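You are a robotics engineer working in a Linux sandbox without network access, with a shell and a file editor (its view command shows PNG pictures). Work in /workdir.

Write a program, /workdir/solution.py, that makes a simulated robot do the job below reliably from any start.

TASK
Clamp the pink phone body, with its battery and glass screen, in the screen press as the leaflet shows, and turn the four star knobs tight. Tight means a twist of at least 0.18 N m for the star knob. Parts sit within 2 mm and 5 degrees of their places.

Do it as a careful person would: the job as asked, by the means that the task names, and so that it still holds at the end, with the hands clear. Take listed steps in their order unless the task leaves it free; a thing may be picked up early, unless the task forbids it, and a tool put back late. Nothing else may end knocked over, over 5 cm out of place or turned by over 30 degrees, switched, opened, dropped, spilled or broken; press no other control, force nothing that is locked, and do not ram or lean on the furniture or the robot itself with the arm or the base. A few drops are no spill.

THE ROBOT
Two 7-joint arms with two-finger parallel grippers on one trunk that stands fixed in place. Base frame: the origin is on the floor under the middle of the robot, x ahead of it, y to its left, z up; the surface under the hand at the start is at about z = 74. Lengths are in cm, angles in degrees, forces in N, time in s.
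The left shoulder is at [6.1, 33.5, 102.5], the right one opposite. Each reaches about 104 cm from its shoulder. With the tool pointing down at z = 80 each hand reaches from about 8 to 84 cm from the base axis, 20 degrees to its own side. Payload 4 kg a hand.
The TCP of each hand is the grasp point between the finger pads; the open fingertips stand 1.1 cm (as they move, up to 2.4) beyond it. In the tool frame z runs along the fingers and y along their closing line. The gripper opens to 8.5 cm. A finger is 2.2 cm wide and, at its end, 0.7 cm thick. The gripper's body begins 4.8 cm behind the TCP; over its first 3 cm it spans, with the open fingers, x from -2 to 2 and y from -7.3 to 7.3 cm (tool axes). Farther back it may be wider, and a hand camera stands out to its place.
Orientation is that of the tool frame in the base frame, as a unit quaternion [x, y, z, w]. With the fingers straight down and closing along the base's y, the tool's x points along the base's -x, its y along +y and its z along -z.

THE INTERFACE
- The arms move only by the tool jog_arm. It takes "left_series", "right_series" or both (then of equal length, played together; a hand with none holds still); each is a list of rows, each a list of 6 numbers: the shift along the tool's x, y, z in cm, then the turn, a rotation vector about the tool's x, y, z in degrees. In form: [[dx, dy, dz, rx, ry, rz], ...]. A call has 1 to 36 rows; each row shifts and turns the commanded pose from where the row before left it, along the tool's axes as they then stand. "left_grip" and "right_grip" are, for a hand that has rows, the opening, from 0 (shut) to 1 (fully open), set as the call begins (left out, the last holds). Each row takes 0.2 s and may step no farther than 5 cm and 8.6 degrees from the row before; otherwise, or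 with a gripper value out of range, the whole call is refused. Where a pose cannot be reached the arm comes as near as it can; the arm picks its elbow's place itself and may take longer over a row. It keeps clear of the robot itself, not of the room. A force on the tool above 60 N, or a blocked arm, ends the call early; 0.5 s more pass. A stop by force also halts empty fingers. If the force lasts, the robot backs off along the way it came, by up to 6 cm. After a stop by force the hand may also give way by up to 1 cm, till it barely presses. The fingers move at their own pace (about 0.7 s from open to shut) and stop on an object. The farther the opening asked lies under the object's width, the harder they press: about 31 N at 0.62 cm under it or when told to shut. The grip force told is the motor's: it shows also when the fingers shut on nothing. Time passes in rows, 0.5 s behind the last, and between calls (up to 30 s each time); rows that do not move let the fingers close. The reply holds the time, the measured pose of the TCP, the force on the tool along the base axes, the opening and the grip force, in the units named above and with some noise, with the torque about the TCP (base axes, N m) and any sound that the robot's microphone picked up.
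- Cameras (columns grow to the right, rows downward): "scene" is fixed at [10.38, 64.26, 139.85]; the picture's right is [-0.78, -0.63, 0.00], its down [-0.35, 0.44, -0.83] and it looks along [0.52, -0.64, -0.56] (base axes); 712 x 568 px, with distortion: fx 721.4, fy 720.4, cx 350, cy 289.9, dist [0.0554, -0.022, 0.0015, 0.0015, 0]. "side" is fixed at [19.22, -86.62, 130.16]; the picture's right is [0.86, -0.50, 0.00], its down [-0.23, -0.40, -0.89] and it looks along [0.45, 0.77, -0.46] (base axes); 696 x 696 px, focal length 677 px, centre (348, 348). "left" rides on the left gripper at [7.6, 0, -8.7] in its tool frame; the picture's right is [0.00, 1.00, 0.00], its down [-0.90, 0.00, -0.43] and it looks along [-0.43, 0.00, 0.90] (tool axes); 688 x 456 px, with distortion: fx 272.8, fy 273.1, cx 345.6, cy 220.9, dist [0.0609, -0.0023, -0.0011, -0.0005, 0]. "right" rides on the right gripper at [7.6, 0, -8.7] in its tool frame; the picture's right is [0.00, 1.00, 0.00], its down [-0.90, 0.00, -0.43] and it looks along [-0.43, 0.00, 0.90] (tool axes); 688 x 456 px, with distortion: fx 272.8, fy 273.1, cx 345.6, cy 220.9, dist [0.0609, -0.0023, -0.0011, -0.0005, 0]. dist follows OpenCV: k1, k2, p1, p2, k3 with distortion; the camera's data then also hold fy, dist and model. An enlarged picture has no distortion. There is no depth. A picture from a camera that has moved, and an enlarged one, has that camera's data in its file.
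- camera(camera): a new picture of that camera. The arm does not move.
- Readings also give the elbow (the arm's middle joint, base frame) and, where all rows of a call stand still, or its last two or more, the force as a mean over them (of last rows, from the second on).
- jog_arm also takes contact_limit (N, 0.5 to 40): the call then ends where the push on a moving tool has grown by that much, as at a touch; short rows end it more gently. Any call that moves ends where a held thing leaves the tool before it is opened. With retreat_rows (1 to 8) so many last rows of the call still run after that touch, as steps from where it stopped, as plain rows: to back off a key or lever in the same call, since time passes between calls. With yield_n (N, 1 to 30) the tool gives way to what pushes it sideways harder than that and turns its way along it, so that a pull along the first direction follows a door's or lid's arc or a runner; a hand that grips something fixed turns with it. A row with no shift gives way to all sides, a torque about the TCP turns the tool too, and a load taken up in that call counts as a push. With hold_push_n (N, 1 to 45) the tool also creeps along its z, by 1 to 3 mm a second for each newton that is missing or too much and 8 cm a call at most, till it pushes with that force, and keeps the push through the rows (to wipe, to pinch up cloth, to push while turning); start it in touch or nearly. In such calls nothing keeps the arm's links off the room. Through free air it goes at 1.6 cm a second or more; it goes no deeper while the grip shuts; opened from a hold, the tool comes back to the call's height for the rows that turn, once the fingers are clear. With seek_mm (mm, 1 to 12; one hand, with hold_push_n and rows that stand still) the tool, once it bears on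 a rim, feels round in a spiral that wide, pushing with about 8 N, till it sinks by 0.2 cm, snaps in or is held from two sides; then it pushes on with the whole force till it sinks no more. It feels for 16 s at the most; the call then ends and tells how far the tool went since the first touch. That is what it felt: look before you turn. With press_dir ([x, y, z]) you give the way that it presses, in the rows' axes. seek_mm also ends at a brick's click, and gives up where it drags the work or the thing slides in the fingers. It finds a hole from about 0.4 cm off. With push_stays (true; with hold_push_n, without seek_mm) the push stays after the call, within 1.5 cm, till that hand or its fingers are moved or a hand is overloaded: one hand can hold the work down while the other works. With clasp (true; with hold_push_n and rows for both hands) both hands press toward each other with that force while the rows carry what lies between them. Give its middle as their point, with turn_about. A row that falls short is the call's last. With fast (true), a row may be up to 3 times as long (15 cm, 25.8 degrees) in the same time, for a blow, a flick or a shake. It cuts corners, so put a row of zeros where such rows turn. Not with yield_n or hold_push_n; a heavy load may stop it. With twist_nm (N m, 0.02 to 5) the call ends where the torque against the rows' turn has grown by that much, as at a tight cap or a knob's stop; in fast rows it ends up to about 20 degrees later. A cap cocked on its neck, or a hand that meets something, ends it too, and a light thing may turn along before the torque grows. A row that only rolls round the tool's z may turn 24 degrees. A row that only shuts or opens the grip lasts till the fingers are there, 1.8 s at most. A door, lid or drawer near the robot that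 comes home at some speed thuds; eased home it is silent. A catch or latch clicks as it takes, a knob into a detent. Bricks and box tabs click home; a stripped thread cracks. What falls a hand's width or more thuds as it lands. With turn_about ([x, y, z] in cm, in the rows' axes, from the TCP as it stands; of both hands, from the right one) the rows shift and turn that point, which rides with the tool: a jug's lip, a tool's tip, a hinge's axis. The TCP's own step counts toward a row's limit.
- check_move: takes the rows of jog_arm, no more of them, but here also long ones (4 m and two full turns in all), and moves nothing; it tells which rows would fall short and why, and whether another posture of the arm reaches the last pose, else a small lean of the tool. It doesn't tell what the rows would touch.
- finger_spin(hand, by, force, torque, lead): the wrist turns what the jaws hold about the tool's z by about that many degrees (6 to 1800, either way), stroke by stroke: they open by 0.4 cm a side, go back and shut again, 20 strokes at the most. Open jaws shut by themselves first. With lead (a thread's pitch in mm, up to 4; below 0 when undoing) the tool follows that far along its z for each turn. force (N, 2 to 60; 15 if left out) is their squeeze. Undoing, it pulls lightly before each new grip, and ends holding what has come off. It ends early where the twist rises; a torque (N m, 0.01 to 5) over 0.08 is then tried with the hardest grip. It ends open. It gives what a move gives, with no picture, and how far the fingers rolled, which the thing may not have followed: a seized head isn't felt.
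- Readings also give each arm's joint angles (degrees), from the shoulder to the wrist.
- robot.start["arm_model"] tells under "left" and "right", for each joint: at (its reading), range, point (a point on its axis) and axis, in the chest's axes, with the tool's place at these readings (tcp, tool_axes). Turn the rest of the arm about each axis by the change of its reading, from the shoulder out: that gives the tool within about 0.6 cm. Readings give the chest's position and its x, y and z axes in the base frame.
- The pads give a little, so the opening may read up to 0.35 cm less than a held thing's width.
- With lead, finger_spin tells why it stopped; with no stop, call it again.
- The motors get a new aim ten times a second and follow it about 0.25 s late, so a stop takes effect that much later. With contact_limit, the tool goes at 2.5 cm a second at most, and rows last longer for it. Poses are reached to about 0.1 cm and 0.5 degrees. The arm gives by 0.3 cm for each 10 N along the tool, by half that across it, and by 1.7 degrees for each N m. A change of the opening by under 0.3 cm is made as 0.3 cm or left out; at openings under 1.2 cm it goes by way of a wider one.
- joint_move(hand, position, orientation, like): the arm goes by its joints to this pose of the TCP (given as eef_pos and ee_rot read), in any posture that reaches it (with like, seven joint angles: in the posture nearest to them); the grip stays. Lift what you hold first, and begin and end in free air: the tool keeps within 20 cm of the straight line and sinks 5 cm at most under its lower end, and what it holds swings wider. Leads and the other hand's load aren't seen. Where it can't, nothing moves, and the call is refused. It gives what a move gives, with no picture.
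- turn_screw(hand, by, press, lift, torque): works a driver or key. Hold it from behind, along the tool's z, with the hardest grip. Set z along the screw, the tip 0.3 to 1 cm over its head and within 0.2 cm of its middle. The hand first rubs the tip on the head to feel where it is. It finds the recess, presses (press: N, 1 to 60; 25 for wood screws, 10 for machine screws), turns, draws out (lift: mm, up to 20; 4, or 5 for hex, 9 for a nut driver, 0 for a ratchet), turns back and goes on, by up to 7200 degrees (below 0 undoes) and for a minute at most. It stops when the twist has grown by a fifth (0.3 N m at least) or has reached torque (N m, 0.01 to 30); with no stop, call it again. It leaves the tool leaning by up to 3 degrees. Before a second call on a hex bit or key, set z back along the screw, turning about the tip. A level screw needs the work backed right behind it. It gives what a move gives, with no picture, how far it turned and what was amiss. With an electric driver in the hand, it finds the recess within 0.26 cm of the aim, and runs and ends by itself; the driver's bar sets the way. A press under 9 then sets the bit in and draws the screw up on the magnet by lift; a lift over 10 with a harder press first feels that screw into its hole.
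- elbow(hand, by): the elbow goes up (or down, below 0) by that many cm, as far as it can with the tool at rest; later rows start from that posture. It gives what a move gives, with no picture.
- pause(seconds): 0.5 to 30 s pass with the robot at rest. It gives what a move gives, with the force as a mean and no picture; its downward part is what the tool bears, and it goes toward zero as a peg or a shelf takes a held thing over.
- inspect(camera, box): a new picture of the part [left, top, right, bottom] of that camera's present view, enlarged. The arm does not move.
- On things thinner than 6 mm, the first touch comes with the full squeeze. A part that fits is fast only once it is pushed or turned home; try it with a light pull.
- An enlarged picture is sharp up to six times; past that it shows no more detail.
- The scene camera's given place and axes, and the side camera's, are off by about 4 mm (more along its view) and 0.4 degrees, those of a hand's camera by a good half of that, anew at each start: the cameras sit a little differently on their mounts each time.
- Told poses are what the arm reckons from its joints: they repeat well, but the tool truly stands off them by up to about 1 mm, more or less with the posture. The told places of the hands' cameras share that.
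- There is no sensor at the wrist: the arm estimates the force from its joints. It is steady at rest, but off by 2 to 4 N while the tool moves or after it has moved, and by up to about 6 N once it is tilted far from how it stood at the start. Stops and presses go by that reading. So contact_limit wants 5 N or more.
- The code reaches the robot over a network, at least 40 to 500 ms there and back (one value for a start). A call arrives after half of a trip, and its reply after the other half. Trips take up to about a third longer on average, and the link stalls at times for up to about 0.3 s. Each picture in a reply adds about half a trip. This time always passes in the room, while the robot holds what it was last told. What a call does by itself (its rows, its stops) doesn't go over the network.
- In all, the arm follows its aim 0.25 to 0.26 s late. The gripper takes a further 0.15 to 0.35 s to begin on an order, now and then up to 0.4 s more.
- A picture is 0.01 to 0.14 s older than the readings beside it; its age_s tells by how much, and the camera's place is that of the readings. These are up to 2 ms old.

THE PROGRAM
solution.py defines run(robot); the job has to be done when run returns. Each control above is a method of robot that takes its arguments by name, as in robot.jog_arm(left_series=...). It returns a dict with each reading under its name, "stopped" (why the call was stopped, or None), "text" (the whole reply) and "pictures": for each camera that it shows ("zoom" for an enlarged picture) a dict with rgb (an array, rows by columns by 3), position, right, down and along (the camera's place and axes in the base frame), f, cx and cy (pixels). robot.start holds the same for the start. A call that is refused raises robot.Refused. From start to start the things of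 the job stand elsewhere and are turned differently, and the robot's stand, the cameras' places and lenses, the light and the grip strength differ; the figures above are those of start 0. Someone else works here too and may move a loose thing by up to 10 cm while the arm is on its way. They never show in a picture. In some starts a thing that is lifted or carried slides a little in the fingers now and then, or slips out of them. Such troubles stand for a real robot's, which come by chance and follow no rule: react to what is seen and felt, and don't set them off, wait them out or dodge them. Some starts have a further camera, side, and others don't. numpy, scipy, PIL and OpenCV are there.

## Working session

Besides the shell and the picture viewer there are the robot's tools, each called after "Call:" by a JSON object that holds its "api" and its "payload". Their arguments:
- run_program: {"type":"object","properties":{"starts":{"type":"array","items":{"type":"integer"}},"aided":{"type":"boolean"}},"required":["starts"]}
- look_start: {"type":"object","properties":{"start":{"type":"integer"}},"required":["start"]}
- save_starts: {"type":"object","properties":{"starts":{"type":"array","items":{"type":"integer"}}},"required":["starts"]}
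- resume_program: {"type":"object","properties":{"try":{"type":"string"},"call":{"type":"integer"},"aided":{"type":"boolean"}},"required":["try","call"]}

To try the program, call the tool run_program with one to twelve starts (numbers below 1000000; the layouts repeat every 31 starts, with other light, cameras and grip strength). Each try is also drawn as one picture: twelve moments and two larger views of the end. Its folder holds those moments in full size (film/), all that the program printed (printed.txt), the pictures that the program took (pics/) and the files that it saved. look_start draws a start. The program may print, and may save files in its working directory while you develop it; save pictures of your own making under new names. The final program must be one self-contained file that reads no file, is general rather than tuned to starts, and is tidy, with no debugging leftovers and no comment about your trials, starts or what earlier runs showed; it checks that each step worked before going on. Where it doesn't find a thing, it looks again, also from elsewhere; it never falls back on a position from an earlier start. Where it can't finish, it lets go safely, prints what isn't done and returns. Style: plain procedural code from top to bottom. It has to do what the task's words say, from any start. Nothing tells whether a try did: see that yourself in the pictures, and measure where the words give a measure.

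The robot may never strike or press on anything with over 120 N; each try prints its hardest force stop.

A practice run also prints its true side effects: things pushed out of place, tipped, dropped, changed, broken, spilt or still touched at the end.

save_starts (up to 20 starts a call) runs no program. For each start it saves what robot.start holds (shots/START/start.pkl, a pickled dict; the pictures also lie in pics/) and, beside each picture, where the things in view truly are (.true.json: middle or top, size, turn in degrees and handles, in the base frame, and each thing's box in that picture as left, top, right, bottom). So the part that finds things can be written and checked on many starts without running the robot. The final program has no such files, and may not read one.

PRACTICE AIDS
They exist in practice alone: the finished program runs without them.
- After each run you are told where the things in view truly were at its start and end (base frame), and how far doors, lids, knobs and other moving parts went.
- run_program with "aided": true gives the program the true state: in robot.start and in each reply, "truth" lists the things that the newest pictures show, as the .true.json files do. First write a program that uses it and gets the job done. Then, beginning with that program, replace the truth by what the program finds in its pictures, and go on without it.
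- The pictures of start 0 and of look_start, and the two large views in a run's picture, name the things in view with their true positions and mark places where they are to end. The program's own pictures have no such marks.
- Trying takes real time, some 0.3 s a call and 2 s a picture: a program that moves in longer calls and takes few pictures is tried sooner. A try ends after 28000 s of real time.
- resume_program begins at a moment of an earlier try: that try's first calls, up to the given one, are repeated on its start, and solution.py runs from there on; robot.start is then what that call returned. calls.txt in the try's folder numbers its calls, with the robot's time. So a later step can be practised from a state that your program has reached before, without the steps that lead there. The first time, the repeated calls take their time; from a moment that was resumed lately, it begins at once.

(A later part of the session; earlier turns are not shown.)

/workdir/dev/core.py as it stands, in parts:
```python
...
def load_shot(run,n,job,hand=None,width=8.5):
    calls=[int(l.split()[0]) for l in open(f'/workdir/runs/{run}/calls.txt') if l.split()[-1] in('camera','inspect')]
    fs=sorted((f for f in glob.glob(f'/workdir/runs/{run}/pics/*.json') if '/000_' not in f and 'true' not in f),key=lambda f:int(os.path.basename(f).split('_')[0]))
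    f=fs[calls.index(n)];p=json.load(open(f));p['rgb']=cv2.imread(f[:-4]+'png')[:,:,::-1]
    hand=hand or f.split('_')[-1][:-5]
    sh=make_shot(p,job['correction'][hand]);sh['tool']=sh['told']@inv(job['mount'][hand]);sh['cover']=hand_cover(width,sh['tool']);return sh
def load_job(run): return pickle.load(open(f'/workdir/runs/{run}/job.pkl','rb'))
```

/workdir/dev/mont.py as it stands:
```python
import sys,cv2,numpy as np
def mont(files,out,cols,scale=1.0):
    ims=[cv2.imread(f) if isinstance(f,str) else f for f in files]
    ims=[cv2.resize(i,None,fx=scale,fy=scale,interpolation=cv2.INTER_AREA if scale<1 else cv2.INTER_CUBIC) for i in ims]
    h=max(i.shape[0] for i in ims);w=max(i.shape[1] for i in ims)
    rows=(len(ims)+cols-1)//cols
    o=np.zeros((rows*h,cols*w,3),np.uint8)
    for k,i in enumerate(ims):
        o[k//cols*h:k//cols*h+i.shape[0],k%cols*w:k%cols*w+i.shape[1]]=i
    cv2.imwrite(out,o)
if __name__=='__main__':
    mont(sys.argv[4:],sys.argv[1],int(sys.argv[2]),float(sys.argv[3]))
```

```bash
cd /workdir; cat src/i_act.py
```

```text
# ---------------------------------------------------------------- taking and placing

def forget(job, part):
    job["loose"] = [other for other in job["loose"] if other is not part]


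def rise(job, hand, by, width=None):
    move(job, hand, drawn_in(job, hand, shift(z=by) @ job["aim"][hand]), width, step=1.5)


def check_load(job):
    """See how the held part lies in the fingers now. Gives its pose on the bench."""
    load = job["load"]
    hand, kind = load["hand"], load["kind"]
    squeeze = np.diag([1, opening(job, hand) / load["grasp"]["width"] if kind == "foam" else 1, 1, 1])
    shape = moved(OVER_PRESS[kind], squeeze)
    shot = look(job, hand, around(kind, tool(job, hand) @ load["pose"], 0.6))
    pose = shot["tool"] @ load["pose"] @ inv(load.get("bias", np.eye(4)))
    freedom = (0.2, 0.2, 0.1, 1.5, 1.5, 2)
    fit = refine([shot], moved(HUELESS[kind], squeeze), pose, (0.05, 0.05, 0.03, 0.4, 0.4, 0.8), 0.08)
    shifted = refine([shot], shape, pose, freedom, 0.25)
    if shifted["share"] > fit["share"] + 0.05:
        fit = shifted
    if fit["share"] < 0.8 or fit["weakest"] < 0.55:
        pad = shot["tool"] @ shift(z=tip(opening(job, hand)))
        poses = [pad @ turn(y=a) @ inv(pad) @ pose @ shift(z=z) for a in range(-24, 25, 4) for z in (0, -0.4)]
        other = search(shot, shape, poses + turned(pose, range(-28, 29, 4)), 1.2, freedom)
        if quality(other) > quality(fit) + 0.12:
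            fit = other
    show("held " + kind, shot, fit)
    note("  held", kind, gap(pose, fit["pose"]), fit["share"], fit["weakest"], tone_share(shot, kind, fit["pose"]), opening(job, hand))
    if fit["share"] > 0.5:
        # One picture tells the distance poorly; the height at which the part was taken tells it better.
        slid = abs(fit["pose"][2, 3] - pose[2, 3]) > 0.16
        load.setdefault("bias", np.eye(4) if slid else inv(fit["pose"]) @ along_sight(shot, fit["pose"], pose[2, 3]))
        load["pose"] = inv(shot["tool"]) @ fit["pose"] @ load["bias"]
    return tool(job, hand) @ load["pose"]


def carrying(job, pose):
    """The tool's pose that brings the held part to this pose."""
    return pose @ inv(job["load"]["pose"])


def check_part(job, hand, part):
    """Look whether a loose part still lies where it was seen. Gives its pose if so."""
    kind, pose = part["kind"], part["pose"]
    if not part.get("askew"):
        return sight(job, hand, kind, pose, (-8, 0, 8), 0.5 if part.get("measured") else 0.72)
    shot = look(job, hand, around(kind, pose, 0.8))
    fit = refine([shot], OVER_PRESS[kind], pose, (0.05, 0.05, 0.03, 0.3, 0.3, 0.5), 0.3, cover_of(job, hand, pose))
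    show("askew " + kind, shot, fit)
    note("  askew", kind, gap(pose, fit["pose"]), fit["share"])
    return fit["pose"] if fit["share"] > 0.4 else None


def pick(job, choice):
    """Take the part as planned. Gives False if it has to be looked for and planned anew."""
    hand, part, grasp = choice["hand"], choice["part"], choice["grasp"]
    kind, goal, boxes = part["kind"], part["pose"] @ grasp["pose"], obstacles(job, hand, part)
    height = min(np.ptp(around(kind, part["pose"], 0)[:, 2]), 2.4)
    over = [drawn_in(job, hand, backed_off(goal, height + more)) for more in (3.5, 5, 7, 9)]
    take_turn(job, hand)
    travel(job, hand, max(over, key=lambda pose: min(room(job, hand, pose, FULL_WIDTH, boxes), 0.3)), FULL_WIDTH)
    pose = check_part(job, hand, part)
    if pose is None:
        return False
    goal = pose @ grasp["pose"]
    jog(job, hand, [job["aim"][hand]] * 3 + between(job["aim"][hand], backed_off(goal, height + 1.0), 1.0),
        choice["width"])
    settle(job, hand, backed_off(goal, height + 0.3), (0.3, 0))
    move(job, hand, goal, step=0.3, contact_limit=8)
    note("BLOCKED", gap(goal, tool(job, hand)), force(job, hand)) if tool(job, hand)[2, 3] > goal[2, 3] + 0.3 else 0
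    if tool(job, hand)[2, 3] < goal[2, 3] + 0.3:
        move(job, hand, goal)
        grip(job, hand, grasp["width"] - (0.45 if kind == "foam" else 0.9))
        note("  gripped", opening(job, hand), job["now"][hand + "_finger_force"], gap(goal, tool(job, hand)))
        if grasp["width"] - 0.55 < opening(job, hand) < max(grasp["span"], KINDS[kind]["width"]) + 0.35:
            job["load"] = {"hand": hand, "kind": kind, "grasp": grasp,
                           "pose": inv(tool(job, hand)) @ goal @ inv(grasp["held"])}
            if not move(job, hand, drawn_in(job, hand, shift(z=2) @ goal), step=0.5, contact_limit=14):
                return True
            job["load"] = None
        grip(job, hand, choice["width"])
    note("MISSED", kind)
    job["misses"].append((kind, hand, grasp["pose"]))
    move(job, hand, drawn_in(job, hand, backed_off(goal, 6)), step=1.5)
    return False


def let_go(job, hand, by=LET_GO):
    job["load"] = None
    grip(job, hand, opening(job, hand) + by)
    rise(job, hand, 6)


def set_down(job, pose):
    hand, kind = job["load"]["hand"], job["load"]["kind"]
    travel(job, hand, carrying(job, shift(z=2.5) @ pose))
    check_load(job)
    move(job, hand, carrying(job, shift(z=1.5) @ pose), step=1.0)
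    move(job, hand, carrying(job, shift(z=-0.1) @ pose), step=0.2, contact_limit=6)
    held = tool(job, hand) @ job["load"]["pose"]
    let_go(job, hand, 1.4)
    if tilt_of(held) < 10:
        job["loose"].append({"kind": kind, "pose": level(held, job["press"][hand][2, 3])})
    else:
        seek(job, kind, held[:3, 3])


def put_aside(job):
    """Set the held part down on a free spot, as upright as the grip allows."""
    load = job["load"]
    hand, kind = load["hand"], load["kind"]
    rest = load["grasp"]["rest"]
    rest = shift(z=-apply(rest, wire_of(kind)["triangle"])[..., 2].min()) @ rest @ shift(z=-KINDS[kind]["size"][2] / 2)
    poses = [pose @ rest for spot in free_spots(job, hand, kind) for pose in turned(shift(*spot), range(0, 360, 20))]
    poses = [pose for pose in poses if reachable(job, hand, carrying(job, pose), 1.5)]
    poses.sort(key=lambda pose: apart(pose, job["press"][hand] @ shift(y=-14))
               + norm(gap(job["aim"][hand], carrying(job, pose)) * (0.5, 0.5, 0.5, 0.1, 0.1, 0.1)))
    boxes = obstacles(job, hand)
    for lift in (0.0, 0.3, 0.6, 1.0, 1.5):
        for pose in poses[:150]:
            if can_hold(job, hand, carrying(job, shift(z=lift) @ pose), opening(job, hand) + 1.4, boxes):
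                note("ASIDE", kind, pose[:3, 3], round(tilt_of(pose)), lift)
                set_down(job, shift(z=lift) @ pose)
                return
    raise GiveUp("there is no room to set the %s down" % KINDS[kind]["name"])


def check_press(job, hand, kind, seat):
    """Measure from here what a part of this kind fits into. Gives the press's pose to match."""
    press, load = job["press"][hand], job["load"]
    shot = look(job, hand, around("press", press, 0))
    cover = apply(press, assembly(job)["triangle"][len(assembly(job, ["guide"])["triangle"]):])
    shape = assembly(job, ["guide"])
    if kind == "battery":
        shape, cover = moved(SHAPES["body"], SEATS["body"][0]), apply(press, shape["triangle"])
    if load:
        cover = np.concatenate([cover, apply(shot["tool"] @ load["pose"], SHAPES[load["kind"]]["triangle"])])
    mouth = shift(*seat[:2, 3], KINDS[kind]["entry"])
    shape, freedom = moved(shape, inv(mouth)), (0.1, 0.1, 0.004, 0.1, 0.1, 0.3)
    fit = refine([shot], shape, press @ mouth, freedom, 0.2, cover)
    if fit["weakest"] < 0.45:
        poses = [pose @ mouth for pose in turned(press, (-3, 0, 3))]
        fit = max(fit, search(shot, shape, poses, 1.5, freedom, cover), key=lambda f: f["share"])
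    if fit["share"] < 0.35:
        shot, poses = look(job, hand), [pose @ mouth for pose in turned(press, range(-30, 31, 3))]
        fit = search(shot, shape, poses, 10, freedom, cover, 0.3)
    show("press", shot, fit)
    note("  press", gap(press @ mouth, fit["pose"]), fit["share"], fit["weakest"], fit["length"])
    found = fit["pose"] @ inv(mouth) if fit["share"] > 0.45 else press
    if apart(found, press) > 0.4 or abs(gap(press, found)[5]) > 1.5:
        note("PRESS MOVED", gap(press, found))
        job["press"] = {h: pose @ level(inv(press) @ found, 0) for h, pose in job["press"].items()}
    return found


def height_over(kind, seat, pose):
    """How far the highest corner of a part's foot stands over its seat."""
    x, y, _ = KINDS[kind]["size"]
    return float(apply(inv(seat) @ pose, ring(oblong(x / 2, y / 2), 0))[:, 2].max())


def check_grip(job, seat):
    """Where the part has slid in the fingers, make sure that it can still be brought to its seat."""
    load = job["load"]
    hand, kind = load["hand"], load["kind"]
    slid = gap(inv(load["grasp"]["held"]), load["pose"])
    if norm(slid[:3]) > 0.3 or norm(slid[3:5]) > 3.5:
        note("SLID", kind, slid)
        pose = carrying(job, job["press"][hand] @ seat @ shift(z=0.45))
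        if kind == "knob" or not can_hold(job, hand, pose, opening(job, hand) + LET_GO, obstacles(job, hand)):
            raise Awkward


def line_up(job, seat, offset):
    """Bring the held part just over the mouth of its seat. Gives the seat's pose on the bench."""
    hand, kind = job["load"]["hand"], job["load"]["kind"]
    depth = KINDS[kind]["entry"] - seat[2, 3]
    for _ in range(4):
        check_grip(job, seat)
        travel(job, hand, drawn_in(job, hand, carrying(job, job["press"][hand] @ seat @ shift(z=depth + HOVER))))
        held = check_load(job)
        target = check_press(job, hand, kind, seat) @ shift(*offset) @ seat
        off = gap(target @ shift(z=depth + HOVER), held)
        if norm(off[:3]) < 0.8 and norm(off[3:]) < 3:
            break
    settle(job, hand, carrying(job, target @ shift(z=depth + 0.2)))
    note("  hover", gap(target, tool(job, hand) @ job["load"]["pose"]), force(job, hand))
    if apart(target, tool(job, hand) @ job["load"]["pose"]) > 0.35:
        raise Awkward
    return target


def push_down(job, hand, pose, newtons):
    """Go down to the pose and on till the hand pushes with that force, then ease off."""
    if not move(job, hand, shift(z=-newtons / 14) @ pose, step=0.15, contact_limit=newtons):
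        slack = tool(job, hand)[2, 3] - job["aim"][hand][2, 3]
        move(job, hand, shift(z=slack - 0.05) @ job["aim"][hand], touching=True)


def insert(job, seat):
    """Lower the held part into its seat and push it home; where it catches, try a little to the side."""
    hand, kind = job["load"]["hand"], job["load"]["kind"]
    spec = KINDS[kind]
    depth = spec["entry"] - seat[2, 3]
    for offset in spec["play"] * FEELING:
        target = line_up(job, seat, offset)
        move(job, hand, carrying(job, target @ shift(z=max(depth - 0.5, -0.1))), step=0.1,
             contact_limit=10 if kind == "guide" else 6)
        note("  entered", gap(target, tool(job, hand) @ job["load"]["pose"]), depth, force(job, hand))
        if kind == "battery":
            return
        if height_over(kind, target, check_load(job)) < depth - 0.2:
            if kind == "foam":
                move(job, hand, carrying(job, target @ shift(z=0.1)), step=0.15, contact_limit=6)
                return
            for push in spec["pushes"]:
                push_down(job, hand, carrying(job, target), push)
                note("  pushed", push, gap(target, tool(job, hand) @ job["load"]["pose"]), force(job, hand))
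                height = height_over(kind, target, check_load(job))
                if height < 0.12:
                    break
            if height < 0.3:
                return
        note("RETRY", kind)
        rise(job, hand, 1.5)
    raise Awkward


def tamp(job, hand, point, newtons):
    """Press on a point with the fingertips. Gives how far over it they came to rest."""
    pose = job["aim"][hand]
    tips = apply(pose, [(x, 0, tip(TAMPING)) for x in (-1.1, 0, 1.1)])
    goal = shift(*(point - np.r_[tips[1, :2], tips[:, 2].min()])) @ pose
    travel(job, hand, shift(z=max(pose[2, 3] - goal[2, 3], 1.0)) @ goal, TAMPING)
    move(job, hand, shift(z=0.9) @ goal, step=1.0)
    push_down(job, hand, goal, newtons)
    height = tool(job, hand)[2, 3] - goal[2, 3]
    note("  tamped", newtons, height)
    rise(job, hand, 1)
    return height


def press_home(job, hand, kind, target):
    """Press a part that fits tightly down into its seat, in the middle and toward both ends."""
    top = KINDS[kind]["size"][2]
    points = {"guide": [(0.8, 0.8)], "body": [(4.2, 0), (-5.4, 0)]}.get(kind, [(0, 0), (-1.6, 0), (1.6, 0)])
    for newtons in (15, 25, 36) if kind in ("battery", "guide") else (6,):
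        if max([tamp(job, hand, apply(target, (x, y, top)), newtons) for x, y in points][-2:]) < 0.07:
            break
    rise(job, hand, 6, 6.0)


def look_at_seat(job, hand, kind, seat):
    """Look for a part that has been let go over a seat. Gives the seat's pose, and the part's or None."""
    target = check_press(job, hand, kind, seat) @ seat
    shot = look(job, hand, around(kind, target, 0.7))
    shape = subset(SHAPES[kind], SHAPES[kind]["marked"]) if kind == "battery" else OVER_PRESS[kind]
    cover = apply(target @ inv(seat), assembly(job, but=seat)["triangle"])
    fit = max((refine([shot], shape, start @ shift(z=z), (0.2, 0.2, 0.1, 1, 1, 3), reach, cover)
               for z, reach in ((0, 0.12), (0, 0.3), (0.4, 0.2))
               for start in turned(target, range(0, 60, 10) if kind == "knob" else [0])), key=lambda fit: fit["share"])
    show("placed " + kind, shot, fit)
    note("PLACED", kind, gap(target, fit["pose"]), fit["share"], fit["weakest"], tone_share(shot, kind, fit["pose"], cover))
    there = fit["share"] > 0.55 and tone_share(shot, kind, fit["pose"], cover) > 0.3
    return target, fit["pose"] if there else None


def in_seat(kind, target, pose, height):
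    return (pose is not None and apart(pose, target) < 0.25 and height_over(kind, target, pose) < height
            and (kind == "knob" or abs(wrap(yaw_of(pose) - yaw_of(target), KINDS[kind]["period"])) < 5))


def check_seated(job, choice, last):
    """Tell whether a part, last held at that place, has ended in its seat; else find where it lies."""
    hand, kind, seat = choice["hand"], choice["part"]["kind"], choice["seat"]
    target, pose = job["press"][hand] @ seat, None
    proud = {"battery": 0.55, "guide": 0.7, "knob": 0.9}.get(kind, 0.4)
    if apart(last, target) < 2:
        target, pose = look_at_seat(job, hand, kind, seat)
    if not in_seat(kind, target, pose, proud):
        note("UNSEATED", kind)
        part = seek(job, kind, last[:3, 3])
        if part is None or not in_seat(kind, target, part["pose"], proud):
            return False
        forget(job, part)
        take_turn(job, hand)
        travel(job, hand, drawn_in(job, hand, shift(z=6) @ target @ choice["grasp"]["held"]))
        pose = part["pose"]
    if kind == "battery" or kind != "knob" and height_over(kind, target, pose) > 0.22:
        note("PRESSING", kind) if kind != "battery" else 0
        press_home(job, hand, kind, target)
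        target, pose = look_at_seat(job, hand, kind, seat)
        if not in_seat(kind, target, pose, 0.25):
            part = seek(job, kind, target[:3, 3])
            if part is None or not in_seat(kind, target, part["pose"], 0.3):
                return False
            forget(job, part)
    job["placed"].append((kind, seat))
    return True


def choose(job, kind):
    """The next thing to do with a part of this kind; parts that seem out of reach get a closer look."""
    for _ in range(3):
        seek(job, kind)
        seated, parts = seatings(job, kind), [part for part in job["loose"] if part["kind"] == kind]
        plans = [p for p in (plan(job, part, seated) for part in parts) if p]
        if plans:
            return min(plans, key=lambda p: p["effort"])
        note("NOPLAN", kind)
        for part in parts:
            if part.get("measured") and not part["askew"]:
                part["askew"] = True
            else:
                forget(job, part)
                locate(job, kind, part["pose"][:3, 3])
        if not parts:
            raise GiveUp("the %s was not found" % KINDS[kind]["name"])
    raise GiveUp("the fingers cannot get at the %s" % KINDS[kind]["name"])


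def deliver(job, choice):
    """Take the held part where the plan says and let it go. Tells whether that was in its seat."""
    if "spot" in choice:
        set_down(job, choice["spot"])
        return False
    if "seat" in choice:
        try:
            if job["load"]["kind"] == "knob":
                start_knob(job, choice["seat"], choice["grasp"]["lean"])
            else:
                insert(job, choice["seat"])
            let_go(job, choice["hand"])
            return True
        except Awkward:
            note("AWKWARD")
            job["misses"].append((job["load"]["kind"], choice["hand"], choice["grasp"]["pose"]))
    put_aside(job)
    return False


def fit_part(job, kind):
    """Fetch one part of this kind and put it in its place."""
    for _ in range(16):
        mark(job)
        choice = choose(job, kind)
        hand, part = choice["hand"], choice["part"]
        note("PLAN", kind, hand, gap(DOWN, choice["grasp"]["pose"]), choice["width"], part["pose"][:3, 3], round(tilt_of(part["pose"])), [k for k in ("spot", "seat") if k in choice])
        try:
            taken = pick(job, choice)
            forget(job, part)
            if not taken:
                note("AGAIN", kind)
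                seek(job, kind, part["pose"][:3, 3])
                continue
            check_load(job)
            if not deliver(job, choice):
                continue
            last = job["press"][hand] @ choice["seat"]
        except Slipped:
            note("SLIPPED", kind, tool(job, hand)[:3, 3])
            last, job["load"] = tool(job, hand) @ job["load"]["pose"], None
            forget(job, part)
            grip(job, hand, choice["grasp"]["width"] + LET_GO)
            rise(job, hand, 6)
        if "seat" not in choice:
            seek(job, kind, last[:3, 3])
        elif check_seated(job, choice, last):
            return
    raise GiveUp("the %s could not be put in its place" % KINDS[kind]["name"])
```

```bash
cd /workdir; cat src/k_knobs.py src/y_begin.py src/z_run.py; cat dev/xd.py dev/debug.py dev/build.py dev/ed.py dev/f1.py dev/core.py; cat dev/lf
```

```text
# ---------------------------------------------------------------- the star knobs

PITCH, FIRST_THREAD, TIGHT, GIVE, PULL_UP, FIRM = 0.1, 0.58, 0.18, 1.7, 45.0, 25.0


def stud_of(seat):
    return tuple(seat[:2, 3].round(1))


def swing(job, hand, axis, degrees, sink=0.0):
    """Turn the hand clockwise round an upright axis, sinking by that much on the way."""
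    grasp = inv(axis) @ job["aim"][hand]
    rolling = norm(grasp[:2, 2:]).max() < 1e-6
    count = int(np.ceil(abs(degrees) / (20 if rolling else 8)))
    poses = [axis @ shift(z=-sink * t) @ turn(z=-degrees * t) @ grasp for t in np.arange(1, count + 1) / count]
    return jog(job, hand, poses, touching=True, twist_nm=0.9)


def start_knob(job, seat, lean):
    """Set the held knob on its stud and turn it, till the thread holds against a light pull."""
    hand = job["load"]["hand"]
    first, last = sweep(job, hand, seat, lean)
    for offset in KINDS["knob"]["play"] * FEELING:
        target = line_up(job, seat, offset)
        move(job, hand, carrying(job, target @ shift(z=FIRST_THREAD - 0.25)), step=0.1, touching=True)
        swing(job, hand, target, first - last, PITCH * (first - last) / 360)
        low = shift(z=tool(job, hand)[2, 3] - job["aim"][hand][2, 3]) @ job["aim"][hand]
        move(job, hand, shift(z=0.35) @ low, step=0.15, touching=True)
        note("  pulled", gap(target, tool(job, hand) @ job["load"]["pose"])[:3], tool(job, hand)[2, 3] - low[2, 3], force(job, hand))
        if tool(job, hand)[2, 3] - low[2, 3] < 0.17:
            move(job, hand, low, touching=True)
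            job["turned"][stud_of(seat)] = first - last
            return
        note("RETRY", "knob")
        rise(job, hand, 1.2)
    raise Awkward


def reach_knob(job, seat):
    """Bring an open hand round a knob, ready for a stroke. Gives the hand, the knob's axis and the stroke."""
    arcs = {(hand, lean): sweep(job, hand, seat, lean) for hand in HANDS for lean in (0, 10, 20, 30)}
    hand, lean = max(arcs, key=lambda way: arcs[way][0] - arcs[way][1] - 3 * way[1]
                     - apart(job["aim"][way[0]], job["press"][way[0]]))
    first, last = arcs[hand, lean]
    grasp = turn(z=first) @ shift(z=0.1) @ grip_pose("knob", 0, lean)
    take_turn(job, hand)
    travel(job, hand, job["press"][hand] @ shift(*seat[:3, 3]) @ shift(z=3.5) @ grasp, KNOB_OPEN)
    axis = check_press(job, hand, "knob", seat) @ shift(*seat[:3, 3])
    settle(job, hand, shift(z=2.3) @ axis @ grasp, (0.6, 0.3, 0))
    if move(job, hand, axis @ grasp, step=0.4, contact_limit=10):
        rise(job, hand, 4)
        raise GiveUp("the fingers do not get round a star knob")
    return hand, axis, first - last


def run_down(job, seat, height):
    """Spin a knob down its stud till it stands that high over its bar."""
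    hand, axis, stroke = reach_knob(job, seat)
    left = 360 * (FIRST_THREAD - height) / PITCH - job["turned"].get(stud_of(seat), 0.0)
    job["turned"][stud_of(seat)] = 360 * (FIRST_THREAD - height) / PITCH
    count = int(np.ceil(left / stroke))
    for k in range(count):
        grip(job, hand, KINDS["knob"]["width"] - 0.6)
        stopped = swing(job, hand, axis, left / count, 0.12)
        grip(job, hand, KNOB_OPEN)
        if stopped:
            note("STOPPED", "run down")
            rise(job, hand, 4)
            hand, axis, _ = reach_knob(job, seat)
        elif k < count - 1:
            swing(job, hand, axis, -left / count, -0.12)
    rise(job, hand, 4)


def knob_angle(job, hand, axis):
    shot = look(job, hand, around("knob", axis, 0.6))
    fit = search(shot, SHAPES["knob"], turned(axis, range(0, 60, 6)), 0.3, (0.2, 0.2, 0.2, 0.3, 0.3, 5), step=0.1)
    show("knob", shot, fit)
    note("  knob", gap(axis, fit["pose"]), fit["share"])
    return yaw_of(fit["pose"])


def feel_twist(job, hand, axis, degrees):
    """Swing in short steps. Gives the mean twist against the hand, from its torque and from its lag."""
    twists = []
    for _ in range(5):
        swing(job, hand, axis, degrees / 5)
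        lever = (tool(job, hand)[:3, 3] - axis[:3, 3]) / 100
        twists += [job["now"][hand + "_ft_torque"][2] + np.cross(lever, force(job, hand))[2],
                   gap(axis, tool(job, hand) @ inv(job["aim"][hand]) @ axis)[5] / GIVE]
    note("  twists", np.array(twists[::2]), np.array(twists[1::2]))
    return float(np.mean(twists))


def pull_up(job, seat, strokes):
    """Turn a knob with a firm grip till the fingers slide round it. Gives its turn and the last twist."""
    hand, axis, _ = reach_knob(job, seat)
    total = 0.0
    for _ in range(strokes):
        before = knob_angle(job, hand, axis)
        for under in (0.15, 0.47, 0.9):
            grip(job, hand, KINDS["knob"]["width"] - under)
            if job["now"][hand + "_finger_force"] > FIRM:
                break
        twist = feel_twist(job, hand, axis, PULL_UP)
        squeeze = job["now"][hand + "_finger_force"]
        grip(job, hand, KNOB_OPEN)
        twist -= feel_twist(job, hand, axis, -PULL_UP)
        followed = wrap(before - knob_angle(job, hand, axis) - PULL_UP / 2, 60) + PULL_UP / 2
        total += followed
        note("  pulled up", seat[:2, 3], followed, twist, squeeze)
        if followed < PULL_UP / 3:
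            break
    rise(job, hand, 4)
    return total, twist


def tighten(job):
    """Bring the knobs down evenly, so that the bars stay level, and pull them up crosswise till none yields."""
    seats = [seat for place in SEATS["knob"] for kind, seat in job["placed"]
             if kind == "knob" and apart(seat, place) < 1]
    for height in (0.17, 0.015):
        for seat in seats:
            run_down(job, seat, height)
    for strokes in (1, 1, 2, 2, 3, 4, 6, 6):
        mark(job)
        turns, twists = np.array([pull_up(job, seat, strokes) for seat in seats]).T
        note("ROUND", turns.round(), twists)
        if turns.max() < PULL_UP / 3 and twists.min() >= TIGHT:
            return
    raise GiveUp("a twist of %.2f N m was not felt on every star knob" % TIGHT)


def begin(robot):
    job = {"robot": robot, "now": robot.start, "press": {}, "leaflet": None, "placed": [], "loose": [],
           "racks": {}, "misses": [], "turned": {}, "views": [], "load": None, "aim": {}, "shoulder": {}, "lens": {}, "mount": {},
           "correction": {}, "doubt": dict.fromkeys(HANDS, 1.0)}
    chest = shift(*robot.start["chest position"])
    chest[:3, :3] = np.array(robot.start["chest axes"], float).T
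    for hand in HANDS:
        shot = make_shot(call(job, "camera", camera=hand)["pictures"][hand])
        job["aim"][hand] = tool(job, hand)
        job["shoulder"][hand] = apply(chest, [6.0, 33.0 if hand == "left" else -33.0, 0])
        job["lens"][hand] = {key: shot[key] for key in ("f", "centre", "dist", "size")}
        job["mount"][hand] = inv(tool(job, hand)) @ shot["told"]
        job["correction"][hand] = np.eye(4)
    return job


def clear_hands(job):
    """Put down what is still held, and take both hands away."""
    try:
        if job["load"]:
            put_aside(job)
    except GiveUp:
        hand = job["load"]["hand"]
        job["load"] = None
        move(job, hand, shift(z=-12) @ job["aim"][hand], step=0.4, contact_limit=6)
        let_go(job, hand)
    except Slipped:
        job["load"] = None
    for hand in HANDS:
        park(job, hand)


def run(robot):
    job = begin(robot)
    try:
        find_press(job)
        for hand in HANDS:
            calibrate(job, hand)
        find_leaflet(job)
        survey(job, KINDS)
        for kind in KINDS:
            while free_seats(job, kind):
                fit_part(job, kind)
        tighten(job)
        print("Done: the phone is clamped and the four star knobs are tight.")
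    except (GiveUp, robot.Refused) as reason:
        left = [KINDS[kind]["name"] for kind in KINDS if free_seats(job, kind)]
        print("Not finished: %s. Still to do: %s." % (reason, ", ".join(left + ["tightening the star knobs"])))
    mark(job, "job.pkl")
    clear_hands(job)
    note("END")

_deliver=deliver;_dropped=set();_rng=[]
def deliver(job,choice):
    kind=job['load']['kind'];key=(kind,len(job['placed']));hand=choice['hand']
    if not _rng: _rng.append(np.random.default_rng(int(_tm.time()*1000)%100000))
    r=_rng[0]
    if 'seat' in choice and key not in _dropped:
        _dropped.add(key)
        if r.random()<{'guide':.5,'knob':.7}.get(kind,1):
            seat=choice['seat'];goal=drawn_in(job,hand,carrying(job,job['press'][hand]@seat@shift(z=KINDS[kind]['entry']-seat[2,3]+HOVER)))
            start=job['aim'][hand]
            for up in (0,2,4,7,11,16,22):
                poses=route(job,hand,goal,min(start[2,3],goal[2,3])+up)
                fine=[p for a,b in zip([start]+poses,poses) for p in between(a,b,1.8)]
                if way_is_clear(job,hand,[p for p in fine if all(apart(p,q)>.5 or norm(gap(p,q)[3:])>5 for q in(start,goal))],opening(job,hand)): break
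            d=r.uniform(2,16);k=next((i for i,p in enumerate(poses) if apart(p,goal)<d),0)
            jog(job,hand,poses[:max(k-1,1)])
            note('DROP',kind,round(d))
            try: jog(job,hand,poses[max(k-1,1):max(k-1,1)+2]+[poses[min(max(k-1,1)+1,len(poses)-1)]]*2,min(opening(job,hand)+1.2,8.5))
            except Slipped: pass
            raise Slipped
    return _deliver(job,choice)
def tighten(job): pass
def finish(): print(' '.join(l.split()[2][:4].lower()+(':'+l.split()[3][:3] if l.split()[2]=='DROP' else '') for l in _D['log'] if l.split()[2] not in('SLIPPED','UNSEATED'))[-500:],'cpu %.0f real %.0f'%(_tm.process_time(),_tm.time()-_D['t']))

# ======== development only
import pickle as _pk, time as _tm, os as _os
np.set_printoptions(precision=2,suppress=True,linewidth=220)
_D={'n':0,'k':0,'log':[],'t':_tm.time(),'clock':0}
def note(*a):
    line=' '.join(['[%d %.0fs]'%(_D['n'],_D['clock'])]+[str(round(float(x),2) if isinstance(x,(float,np.floating)) else x) for x in a])
    open('log.txt','a').write(line+'\n')
    if isinstance(a[0],str) and a[0].isupper() and a[0] not in('PLAN','PLACED'): _D['log'].append(line[:90])
def finish():
    print('; '.join(_D['log'])[-600:],'cpu %.0f real %.0f'%(_tm.process_time(),_tm.time()-_D['t']))
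def show(tag,shot,*fits):
    img=np.clip(shot['rgb'][:,:,::-1]*1.2,0,255).astype(np.uint8).copy()
    for fit in fits:
        for m in fit['matches']:
            if m['shot']['rgb'] is not shot['rgb']: continue
            px=project(m['shot'],apply(fit['pose'],m['point']))[0];a=agreement(m,fit['pose'],.09)
            for p,w in zip(px,a): cv2.circle(img,(int(p[0]*16),int(p[1]*16)),16,(0,255,0) if w>.5 else (255,0,255),-1,cv2.LINE_AA,4)
    cv2.putText(img,'%d %s %s'%(_D['n'],tag,' '.join('%.2f'%f['share'] for f in fits)),(5,20),0,.7,(0,255,255),2)
    _D['k']+=1
    cv2.imwrite('dbg_%04d_%s.jpg'%(_D['n'],tag.replace(' ','_')),img)
_call=call
def call(job,control,**arguments):
    r=_call(job,control,**arguments);_D['n']+=1;_D['clock']=r.get('clock',_D['clock'])
    extra=[l for l in r['text'].split('\n') if not l.startswith(('left_','right_','chest','clock','left joints','right joints'))] if control not in('inspect','camera') else []
    if extra: note('   <%s>'%control,' | '.join(extra)[:300])
    return r
def mark(job,name=None): _pk.dump({k:v for k,v in job.items() if k not in('robot','now')},open(name or 'job_%04d.pkl'%_D['n'],'wb'))
def resumed(robot):
    import base64,zlib
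    job=_pk.loads(zlib.decompress(base64.b64decode(_JOB)));job.update(robot=robot,now=robot.start)
    for h in HANDS: job['aim'][h]=tool(job,h)
    return job
_run=run
def run(robot):
    _run(robot);finish()
import glob,sys,re,base64,zlib
src=''.join(open(f).read() for f in sorted(glob.glob('/workdir/src/[a-z]_*.py')))
if len(sys.argv)>1 and sys.argv[1]=='final':
    src=''.join(l for l in src.splitlines(True) if not re.match(r'\s*(note|show|mark)\(',l))
    src=src.rstrip()+'\n'
else:
    src+=open('/workdir/dev/debug.py').read()
    for f in sys.argv[1:]:
        src+='_JOB=%r\n'%base64.b64encode(zlib.compress(open(f,'rb').read())) if f.endswith('.pkl') else open(f).read()
compile(src,'s','exec')
open('/workdir/solution.py','w').write(src)
def sub(f,a,b):
    f='/workdir/src/'+f if '/' not in f else f
    s=open(f).read(); assert s.count(a)==1,(f,a,s.count(a)); open(f,'w').write(s.replace(a,b))
def fn(f,name,text):
    import re
    f='/workdir/src/'+f
    s=open(f).read(); m=re.search(r'^def %s\(.*?\n\n\n'%name,s,re.S|re.M); assert m,name
    open(f,'w').write(s[:m.start()]+(text.strip('\n')+'\n\n\n' if text.strip() else '')+s[m.end():])
from p1 import *
ims=[]
def show(tag,shot,fit):
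    k=[i for i,m in enumerate(fit['matches']) if m['shot'] is shot]
    if k: ims.append(draw(fit,k[0]))
import core;core.show=show
job=load_job('018_start6');job['loose']=[p for p in job['loose'] if p['kind']!='battery'];job['racks']={};job['misses']=[]
shots=[load_shot('018_start6',n,job,'left') for n in (209,211,208)]
t=time.time();p=fit_fallen(job,'left',shots,'battery',np.array([56.6,23.5,73.9]));print(time.time()-t)
part={'kind':'battery','pose':p,'askew':True};job['loose'].append(part)
t=time.time();c=plan(job,part,{});print(time.time()-t,c['hand'],gap(DOWN,c['grasp']['pose']),c['width'],c['effort']+999)
job=load_job('013_start5');job['racks']={};job['misses']=[];job['site']=job['press']['left']
ns=[int(l.split()[0]) for l in open('runs/013_start5/calls.txt') if l.split()[-1]=='camera' and int(l.split()[0])>246]
shots=[load_shot('013_start5',n,job) for n in ns]
pt=np.array([60.8,10.7,73.9])
shots=[s for s in shots if in_view(s,pt+np.array([[0,4,4.]]),90)[0]][:3];print(len(shots),[s['pose'][:3,3] for s in shots])
t=time.time();p=fit_fallen(job,'left',shots,'glass',pt);print(time.time()-t)
part={'kind':'glass','pose':p,'askew':True};job['loose'].append(part)
mont(ims,'view/a.png',3,0.85)
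t=time.time();c=plan(job,part,{});print(time.time()-t,c['hand'],gap(DOWN,c['grasp']['pose']),c['width'],c['effort']+999)
import glob,pickle,sys,time,json,os
sys.path.insert(0,'/workdir/dev')
from mont import mont
for _f in sorted(glob.glob('/workdir/src/[a-y]_*.py')): exec(compile(open(_f).read(),_f,'exec'))
np.set_printoptions(precision=3,suppress=True,linewidth=200)
def draw(fit,k=0,img=None,shot=None):
    if not fit['matches']: return np.clip(shot['rgb'][:,:,::-1]*1.2,0,255).astype(np.uint8).copy() if img is None else img
    m=fit['matches'][k]
    if img is None: img=np.clip(m['shot']['rgb'][:,:,::-1]*1.2,0,255).astype(np.uint8).copy()
    px=project(m['shot'],apply(fit['pose'],m['point']))[0];a=agreement(m,fit['pose'],.09)
    for p,w in zip(px,a): cv2.circle(img,(int(p[0]*16),int(p[1]*16)),16,(0,255,0) if w>.5 else (0,0,255),-1,cv2.LINE_AA,4)
    return img
def tool_of(r,h):
    T=np.eye(4);T[:3,:3]=Rotation.from_quat(r[h+'_ee_rot']).as_matrix();T[:3,3]=r[h+'_eef_pos'];return T
def note(*a): print('  ',*[round(float(x),3) if isinstance(x,(float,np.floating)) else x for x in a])
def show(*a): pass
def load_shot(run,n,job,hand=None,width=8.5):
    calls=[int(l.split()[0]) for l in open(f'/workdir/runs/{run}/calls.txt') if l.split()[-1] in('camera','inspect')]
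    fs=sorted((f for f in glob.glob(f'/workdir/runs/{run}/pics/*.json') if '/000_' not in f and 'true' not in f),key=lambda f:int(os.path.basename(f).split('_')[0]))
    f=fs[calls.index(n)];p=json.load(open(f));p['rgb']=cv2.imread(f[:-4]+'png')[:,:,::-1]
    hand=hand or f.split('_')[-1][:-5]
    sh=make_shot(p,job['correction'][hand]);sh['tool']=sh['told']@inv(job['mount'][hand]);sh['cover']=hand_cover(width,sh['tool']);return sh
def load_job(run): return pickle.load(open(f'/workdir/runs/{run}/job.pkl','rb'))
#!/bin/bash
# lf run from to : log with only first/last 'fallen' line per call, no press/hover
/workdir/dev/lg $1 $2 $3 ${4:-120} | grep -v "press \|hover\|UNSEAT\|thud" | awk '{ if($2=="fallen"){ if($1!=p){if(l!="")print l; print; l=""} else l=$0; p=$1} else {if(l!="")print l; l=""; print} }'
```

```bash
cd /workdir; cp -r src /tmp/src_019; cat > dev/l0.py <<'E'
from core import *
for f in sorted(glob.glob('runs/019_start*/loc_*.pkl')):
    j=pickle.load(open(f,'rb'));print(f,j['seek'][0],j['seek'][1],j['seek'][2],len(j['shots']))
E
python dev/l0.py; ls runs/019_start7 | head -30; ls runs/019_start7/pics | head; cat dev/lg
```

```text
runs/019_start1/loc_0162.pkl right guide [60.367 -0.842 73.938] 3
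runs/019_start1/loc_0212.pkl right body [64.288 -2.685 73.938] 3
runs/019_start1/loc_0249.pkl right body [56.744 -8.384 73.938] 3
runs/019_start1/loc_0295.pkl left battery [58.204  4.749 73.957] 3
runs/019_start1/loc_0306.pkl left battery [58.106  6.321 73.957] 3
runs/019_start1/loc_0393.pkl left glass [70.323 18.849 73.957] 3
runs/019_start1/loc_0440.pkl left foam [67.961  0.539 73.957] 3
runs/019_start1/loc_0457.pkl left foam [70.934  4.606 73.957] 3
runs/019_start1/loc_0518.pkl right plate [ 58.897 -17.071  73.938] 3
runs/019_start1/loc_0580.pkl right bar [ 71.435 -15.608  73.938] 3
runs/019_start1/loc_0625.pkl right bar [ 62.5   -14.635  73.938] 3
runs/019_start1/loc_0647.pkl right bar [ 49.859 -10.704  73.938] 3
runs/019_start1/loc_0708.pkl right bar [65.529 -4.971 73.938] 3
runs/019_start1/loc_0715.pkl left bar [68.524 17.029 73.957] 3
runs/019_start1/loc_0721.pkl left bar [49.526  7.024 73.957] 3
runs/019_start1/loc_0728.pkl right bar [ 57.535 -26.974  73.938] 3
runs/019_start1/loc_0734.pkl right bar [ 79.536 -29.968  73.938] 3
runs/019_start1/loc_0740.pkl right bar [ 81.908 -18.888  73.938] 3
runs/019_start1/loc_0746.pkl right bar [ 82.029 -11.186  73.938] 3
runs/019_start1/loc_0752.pkl right bar [82.102 -7.651 73.938] 3
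runs/019_start7/loc_0084.pkl left guide [57.191  0.78  73.929] 3
runs/019_start7/loc_0098.pkl right guide [58.352 -3.938 73.933] 3
runs/019_start7/loc_0120.pkl right guide [48.426 -0.479 73.933] 3
runs/019_start7/loc_0176.pkl left guide [57.633 12.21  73.929] 3
runs/019_start7/loc_0237.pkl left guide [58.372 10.079 73.929] 3
runs/019_start7/loc_0312.pkl left body [58.39  15.149 73.929] 3
runs/019_start7/loc_0373.pkl left battery [55.919 23.553 73.929] 3
runs/019_start7/loc_0450.pkl left glass [64.882 22.769 73.929] 3
runs/019_start7/loc_0512.pkl left foam [67.312 22.458 73.929] 3
runs/019_start7/loc_0574.pkl right plate [59.235 -3.658 73.933] 3
runs/019_start7/loc_0638.pkl right bar [64.243 -3.067 73.933] 3
runs/019_start7/loc_0684.pkl left bar [66.868  5.394 73.929] 3
runs/019_start7/loc_0746.pkl right knob [58.115 -6.089 73.933] 3
runs/019_start7/loc_0822.pkl left knob [56.375 11.499 73.929] 3
runs/019_start7/loc_0859.pkl left knob [67.726  4.856 73.929] 3
runs/019_start7/loc_0872.pkl left knob [47.858 10.445 73.929] 3
runs/019_start7/loc_0883.pkl left knob [47.985 10.236 73.929] 3
runs/019_start7/loc_0894.pkl left knob [47.941 10.237 73.929] 3
runs/019_start7/loc_0905.pkl left knob [47.98  10.233 73.929] 3
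runs/019_start7/loc_0916.pkl left knob [47.934 10.253 73.929] 3
runs/019_start7/loc_0933.pkl left knob [47.843 10.459 73.929] 3
runs/019_start7/loc_0944.pkl left knob [47.987 10.258 73.929] 3
runs/019_start7/loc_0955.pkl left knob [47.961 10.244 73.929] 3
runs/019_start7/loc_0966.pkl left knob [47.969 10.243 73.929] 3
runs/019_start7/loc_0983.pkl left knob [47.83  10.464 73.929] 3
runs/019_start7/loc_0994.pkl left knob [47.953 10.26  73.929] 3
runs/019_start7/loc_1005.pkl left knob [47.947 10.247 73.929] 3
runs/019_start7/loc_1016.pkl left knob [47.959 10.24  73.929] 3
runs/019_start7/loc_1027.pkl left knob [47.944 10.263 73.929] 3
runs/019_start7/loc_1038.pkl left knob [47.935 10.231 73.929] 3
runs/019_start7/loc_1049.pkl left knob [47.975 10.236 73.929] 3
runs/019_start8/loc_0082.pkl right guide [ 61.984 -14.322  74.014] 3
runs/019_start8/loc_0098.pkl right guide [ 60.554 -19.321  74.014] 3
runs/019_start8/loc_0186.pkl right guide [ 65.97  -19.74   74.014] 3
runs/019_start8/loc_0227.pkl right guide [ 70.857 -11.506  74.014] 3
runs/019_start8/loc_0276.pkl right guide [60.496 -5.031 74.014] 3
runs/019_start8/loc_0282.pkl right guide [ 70.826 -11.496  74.014] 3
runs/019_start8/loc_0330.pkl right guide [60.496 -5.031 74.014] 3
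runs/019_start8/loc_0336.pkl right guide [ 70.849 -11.509  74.014] 3
runs/019_start9/loc_0082.pkl left guide [60.513  2.763 73.98 ] 3
runs/019_start9/loc_0195.pkl left guide [57.374  6.059 73.98 ] 3
runs/019_start9/loc_0265.pkl left guide [59.556 14.661 73.98 ] 3
runs/019_start9/loc_0313.pkl left guide [60.493 10.019 73.98 ] 3
runs/019_start9/loc_0374.pkl left body [59.018 14.344 73.98 ] 3
runs/019_start9/loc_0435.pkl left battery [58.126 17.226 73.98 ] 3
runs/019_start9/loc_0451.pkl left battery [55.401 21.664 73.98 ] 3
runs/019_start9/loc_0524.pkl left glass [62.711 16.044 73.98 ] 3
runs/019_start9/loc_0587.pkl left foam [62.604 16.349 73.98 ] 3
runs/019_start9/loc_0650.pkl left plate [59.844  7.109 73.98 ] 3
runs/019_start9/loc_0702.pkl left bar [42.053  4.807 73.98 ] 3
runs/019_start9/loc_0738.pkl left bar [57.351 12.405 73.98 ] 3
runs/019_start9/loc_0746.pkl left bar [50.392 11.986 73.98 ] 3
runs/019_start9/loc_0794.pkl left bar [50.729 11.987 73.98 ] 3
runs/019_start9/loc_0842.pkl left knob [58.976  1.891 73.98 ] 3
runs/019_start9/loc_0894.pkl left knob [60.493 10.019 73.98 ] 3
runs/019_start9/loc_0916.pkl left knob [48.768  7.782 73.98 ] 3
runs/019_start9/loc_1036.pkl right knob [64.68  -0.632 73.946] 3
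runs/019_start9/loc_1049.pkl right knob [ 67.332 -14.029  73.946] 3
runs/019_start9/loc_1062.pkl right knob [ 67.438 -14.272  73.946] 3
runs/019_start9/loc_1075.pkl right knob [ 67.43  -14.276  73.946] 3
runs/019_start9/loc_1088.pkl right knob [ 67.444 -14.28   73.946] 3
runs/019_start9/loc_1101.pkl right knob [ 67.421 -14.268  73.946] 3
runs/019_start9/loc_1124.pkl left knob [48.97   3.166 73.98 ] 3
runs/019_start9/loc_1135.pkl left knob [69.476  6.785 73.98 ] 3
runs/019_start9/loc_1144.pkl left knob [53.436  6.436 73.98 ] 3
calls.txt
dbg_0040_scan.jpg
dbg_0041_sight_body.jpg
dbg_0042_sight_foam.jpg
dbg_0043_sight_guide.jpg
dbg_0044_sight_glass.jpg
dbg_0045_sight_battery.jpg
dbg_0047_scan.jpg
dbg_0048_sight_guide.jpg
dbg_0049_sight_knob.jpg
dbg_0052_scan.jpg
dbg_0053_sight_plate.jpg
dbg_0054_sight_guide.jpg
dbg_0055_sight_guide.jpg
dbg_0056_sight_knob.jpg
dbg_0057_sight_knob.jpg
dbg_0058_sight_knob.jpg
dbg_0059_sight_bar.jpg
dbg_0060_sight_bar.jpg
dbg_0062_scan.jpg
dbg_0063_sight_bar.jpg
dbg_0066_sight_guide.jpg
dbg_0074_held_guide.jpg
dbg_0084_fallen0_guide.jpg
dbg_0084_fallen1_guide.jpg
dbg_0084_fallen2_guide.jpg
dbg_0086_askew_guide.jpg
dbg_0098_fallen0_guide.jpg
dbg_0098_fallen1_guide.jpg
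dbg_0098_fallen2_guide.jpg
000_left.json
000_left.png
000_right.json
000_right.png
000_scene.json
000_scene.png
000_side.json
000_side.png
001_left.json
001_left.png
#!/bin/bash
# lg run from to
awk -v a=$2 -v b=$3 '{n=substr($1,2)+0; if(n>=a&&n<=b)print}' /workdir/runs/$1/log.txt | sed 's/  */ /g; s/ (.* hand): the / /; s/; the commanded.*//; s/force on the tool changed by as much as was asked/force/; s/\[ /[/g; s/ \]/]/g; s/ [0-9]*s\]/]/; s/-0\. /0 /g; s/0\. /0 /g' | cut -c1-${4:-130}
```

```bash
cd /workdir; ls runs/019_start7/dbg_08[6-9]* runs/019_start9/dbg_10[4-6]*; cat > dev/l1.py <<'E'
from core import *
ims=[]
for f in ['runs/019_start7/loc_0883.pkl','runs/019_start9/loc_1062.pkl']:
    j=pickle.load(open(f,'rb'))
    for s in j['shots']:
        ims.append(np.clip(s['rgb'][:,:,::-1]*1.2,0,255).astype(np.uint8).copy())
mont(ims,'view/a.png',3,0.8)
E
python dev/l1.py
```

```text
runs/019_start7/dbg_0861_scan.jpg
runs/019_start7/dbg_0863_scan.jpg
runs/019_start7/dbg_0864_sight_knob.jpg
runs/019_start7/dbg_0866_sight_knob.jpg
runs/019_start7/dbg_0874_scan.jpg
runs/019_start7/dbg_0875_sight_knob.jpg
runs/019_start7/dbg_0877_sight_knob.jpg
runs/019_start7/dbg_0885_scan.jpg
runs/019_start7/dbg_0886_sight_knob.jpg
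runs/019_start7/dbg_0888_sight_knob.jpg
runs/019_start7/dbg_0896_scan.jpg
runs/019_start7/dbg_0897_sight_knob.jpg
runs/019_start7/dbg_0899_sight_knob.jpg
runs/019_start9/dbg_1042_sight_knob.jpg
runs/019_start9/dbg_1051_scan.jpg
runs/019_start9/dbg_1052_sight_knob.jpg
runs/019_start9/dbg_1055_sight_knob.jpg
runs/019_start9/dbg_1064_scan.jpg
runs/019_start9/dbg_1065_sight_knob.jpg
runs/019_start9/dbg_1068_sight_knob.jpg
```

View /workdir/view/a.png

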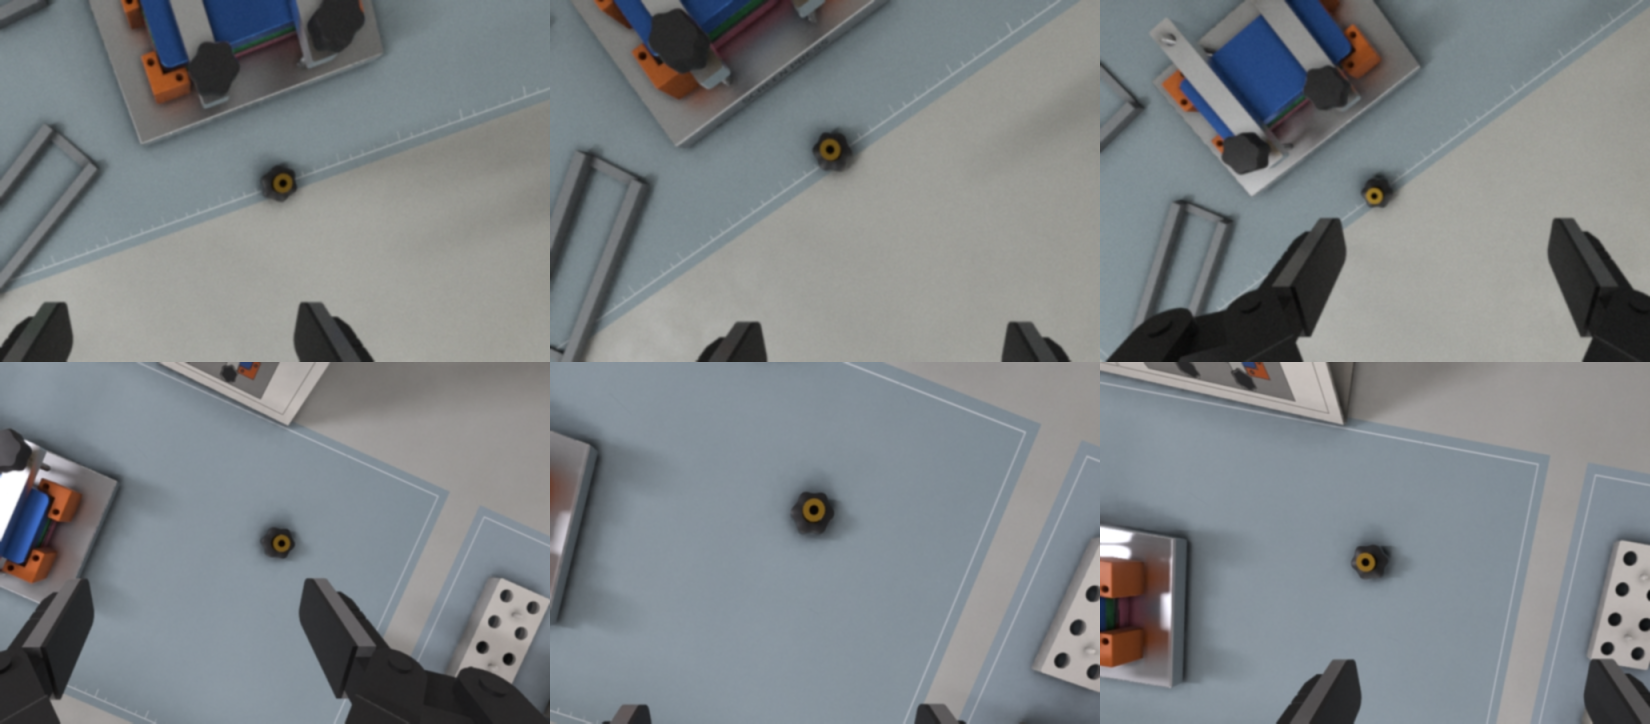

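```bash
cd /workdir; ls runs/019_start*/dbg_*askew_knob* ; cat > dev/l2.py <<'E'
from core import *
ims=[]
for run,n,h in [('019_start7',877,'left'),('019_start9',1055,'right')]+[(f.split('/')[1],int(f.split('_')[2]),'left') for f in sorted(glob.glob('runs/019_start*/dbg_*askew_knob*'))[:4]]:
    job=load_job(run);s=load_shot(run,n,job,h)
    ims.append(np.clip(s['rgb'][:,:,::-1]*1.8,0,255).astype(np.uint8).copy())
mont(ims,'view/a.png',3,0.8)
E
python dev/l2.py
```

```text
runs/019_start9/dbg_0896_askew_knob.jpg
runs/019_start9/dbg_1103_askew_knob.jpg
runs/019_start9/dbg_1147_askew_knob.jpg
```

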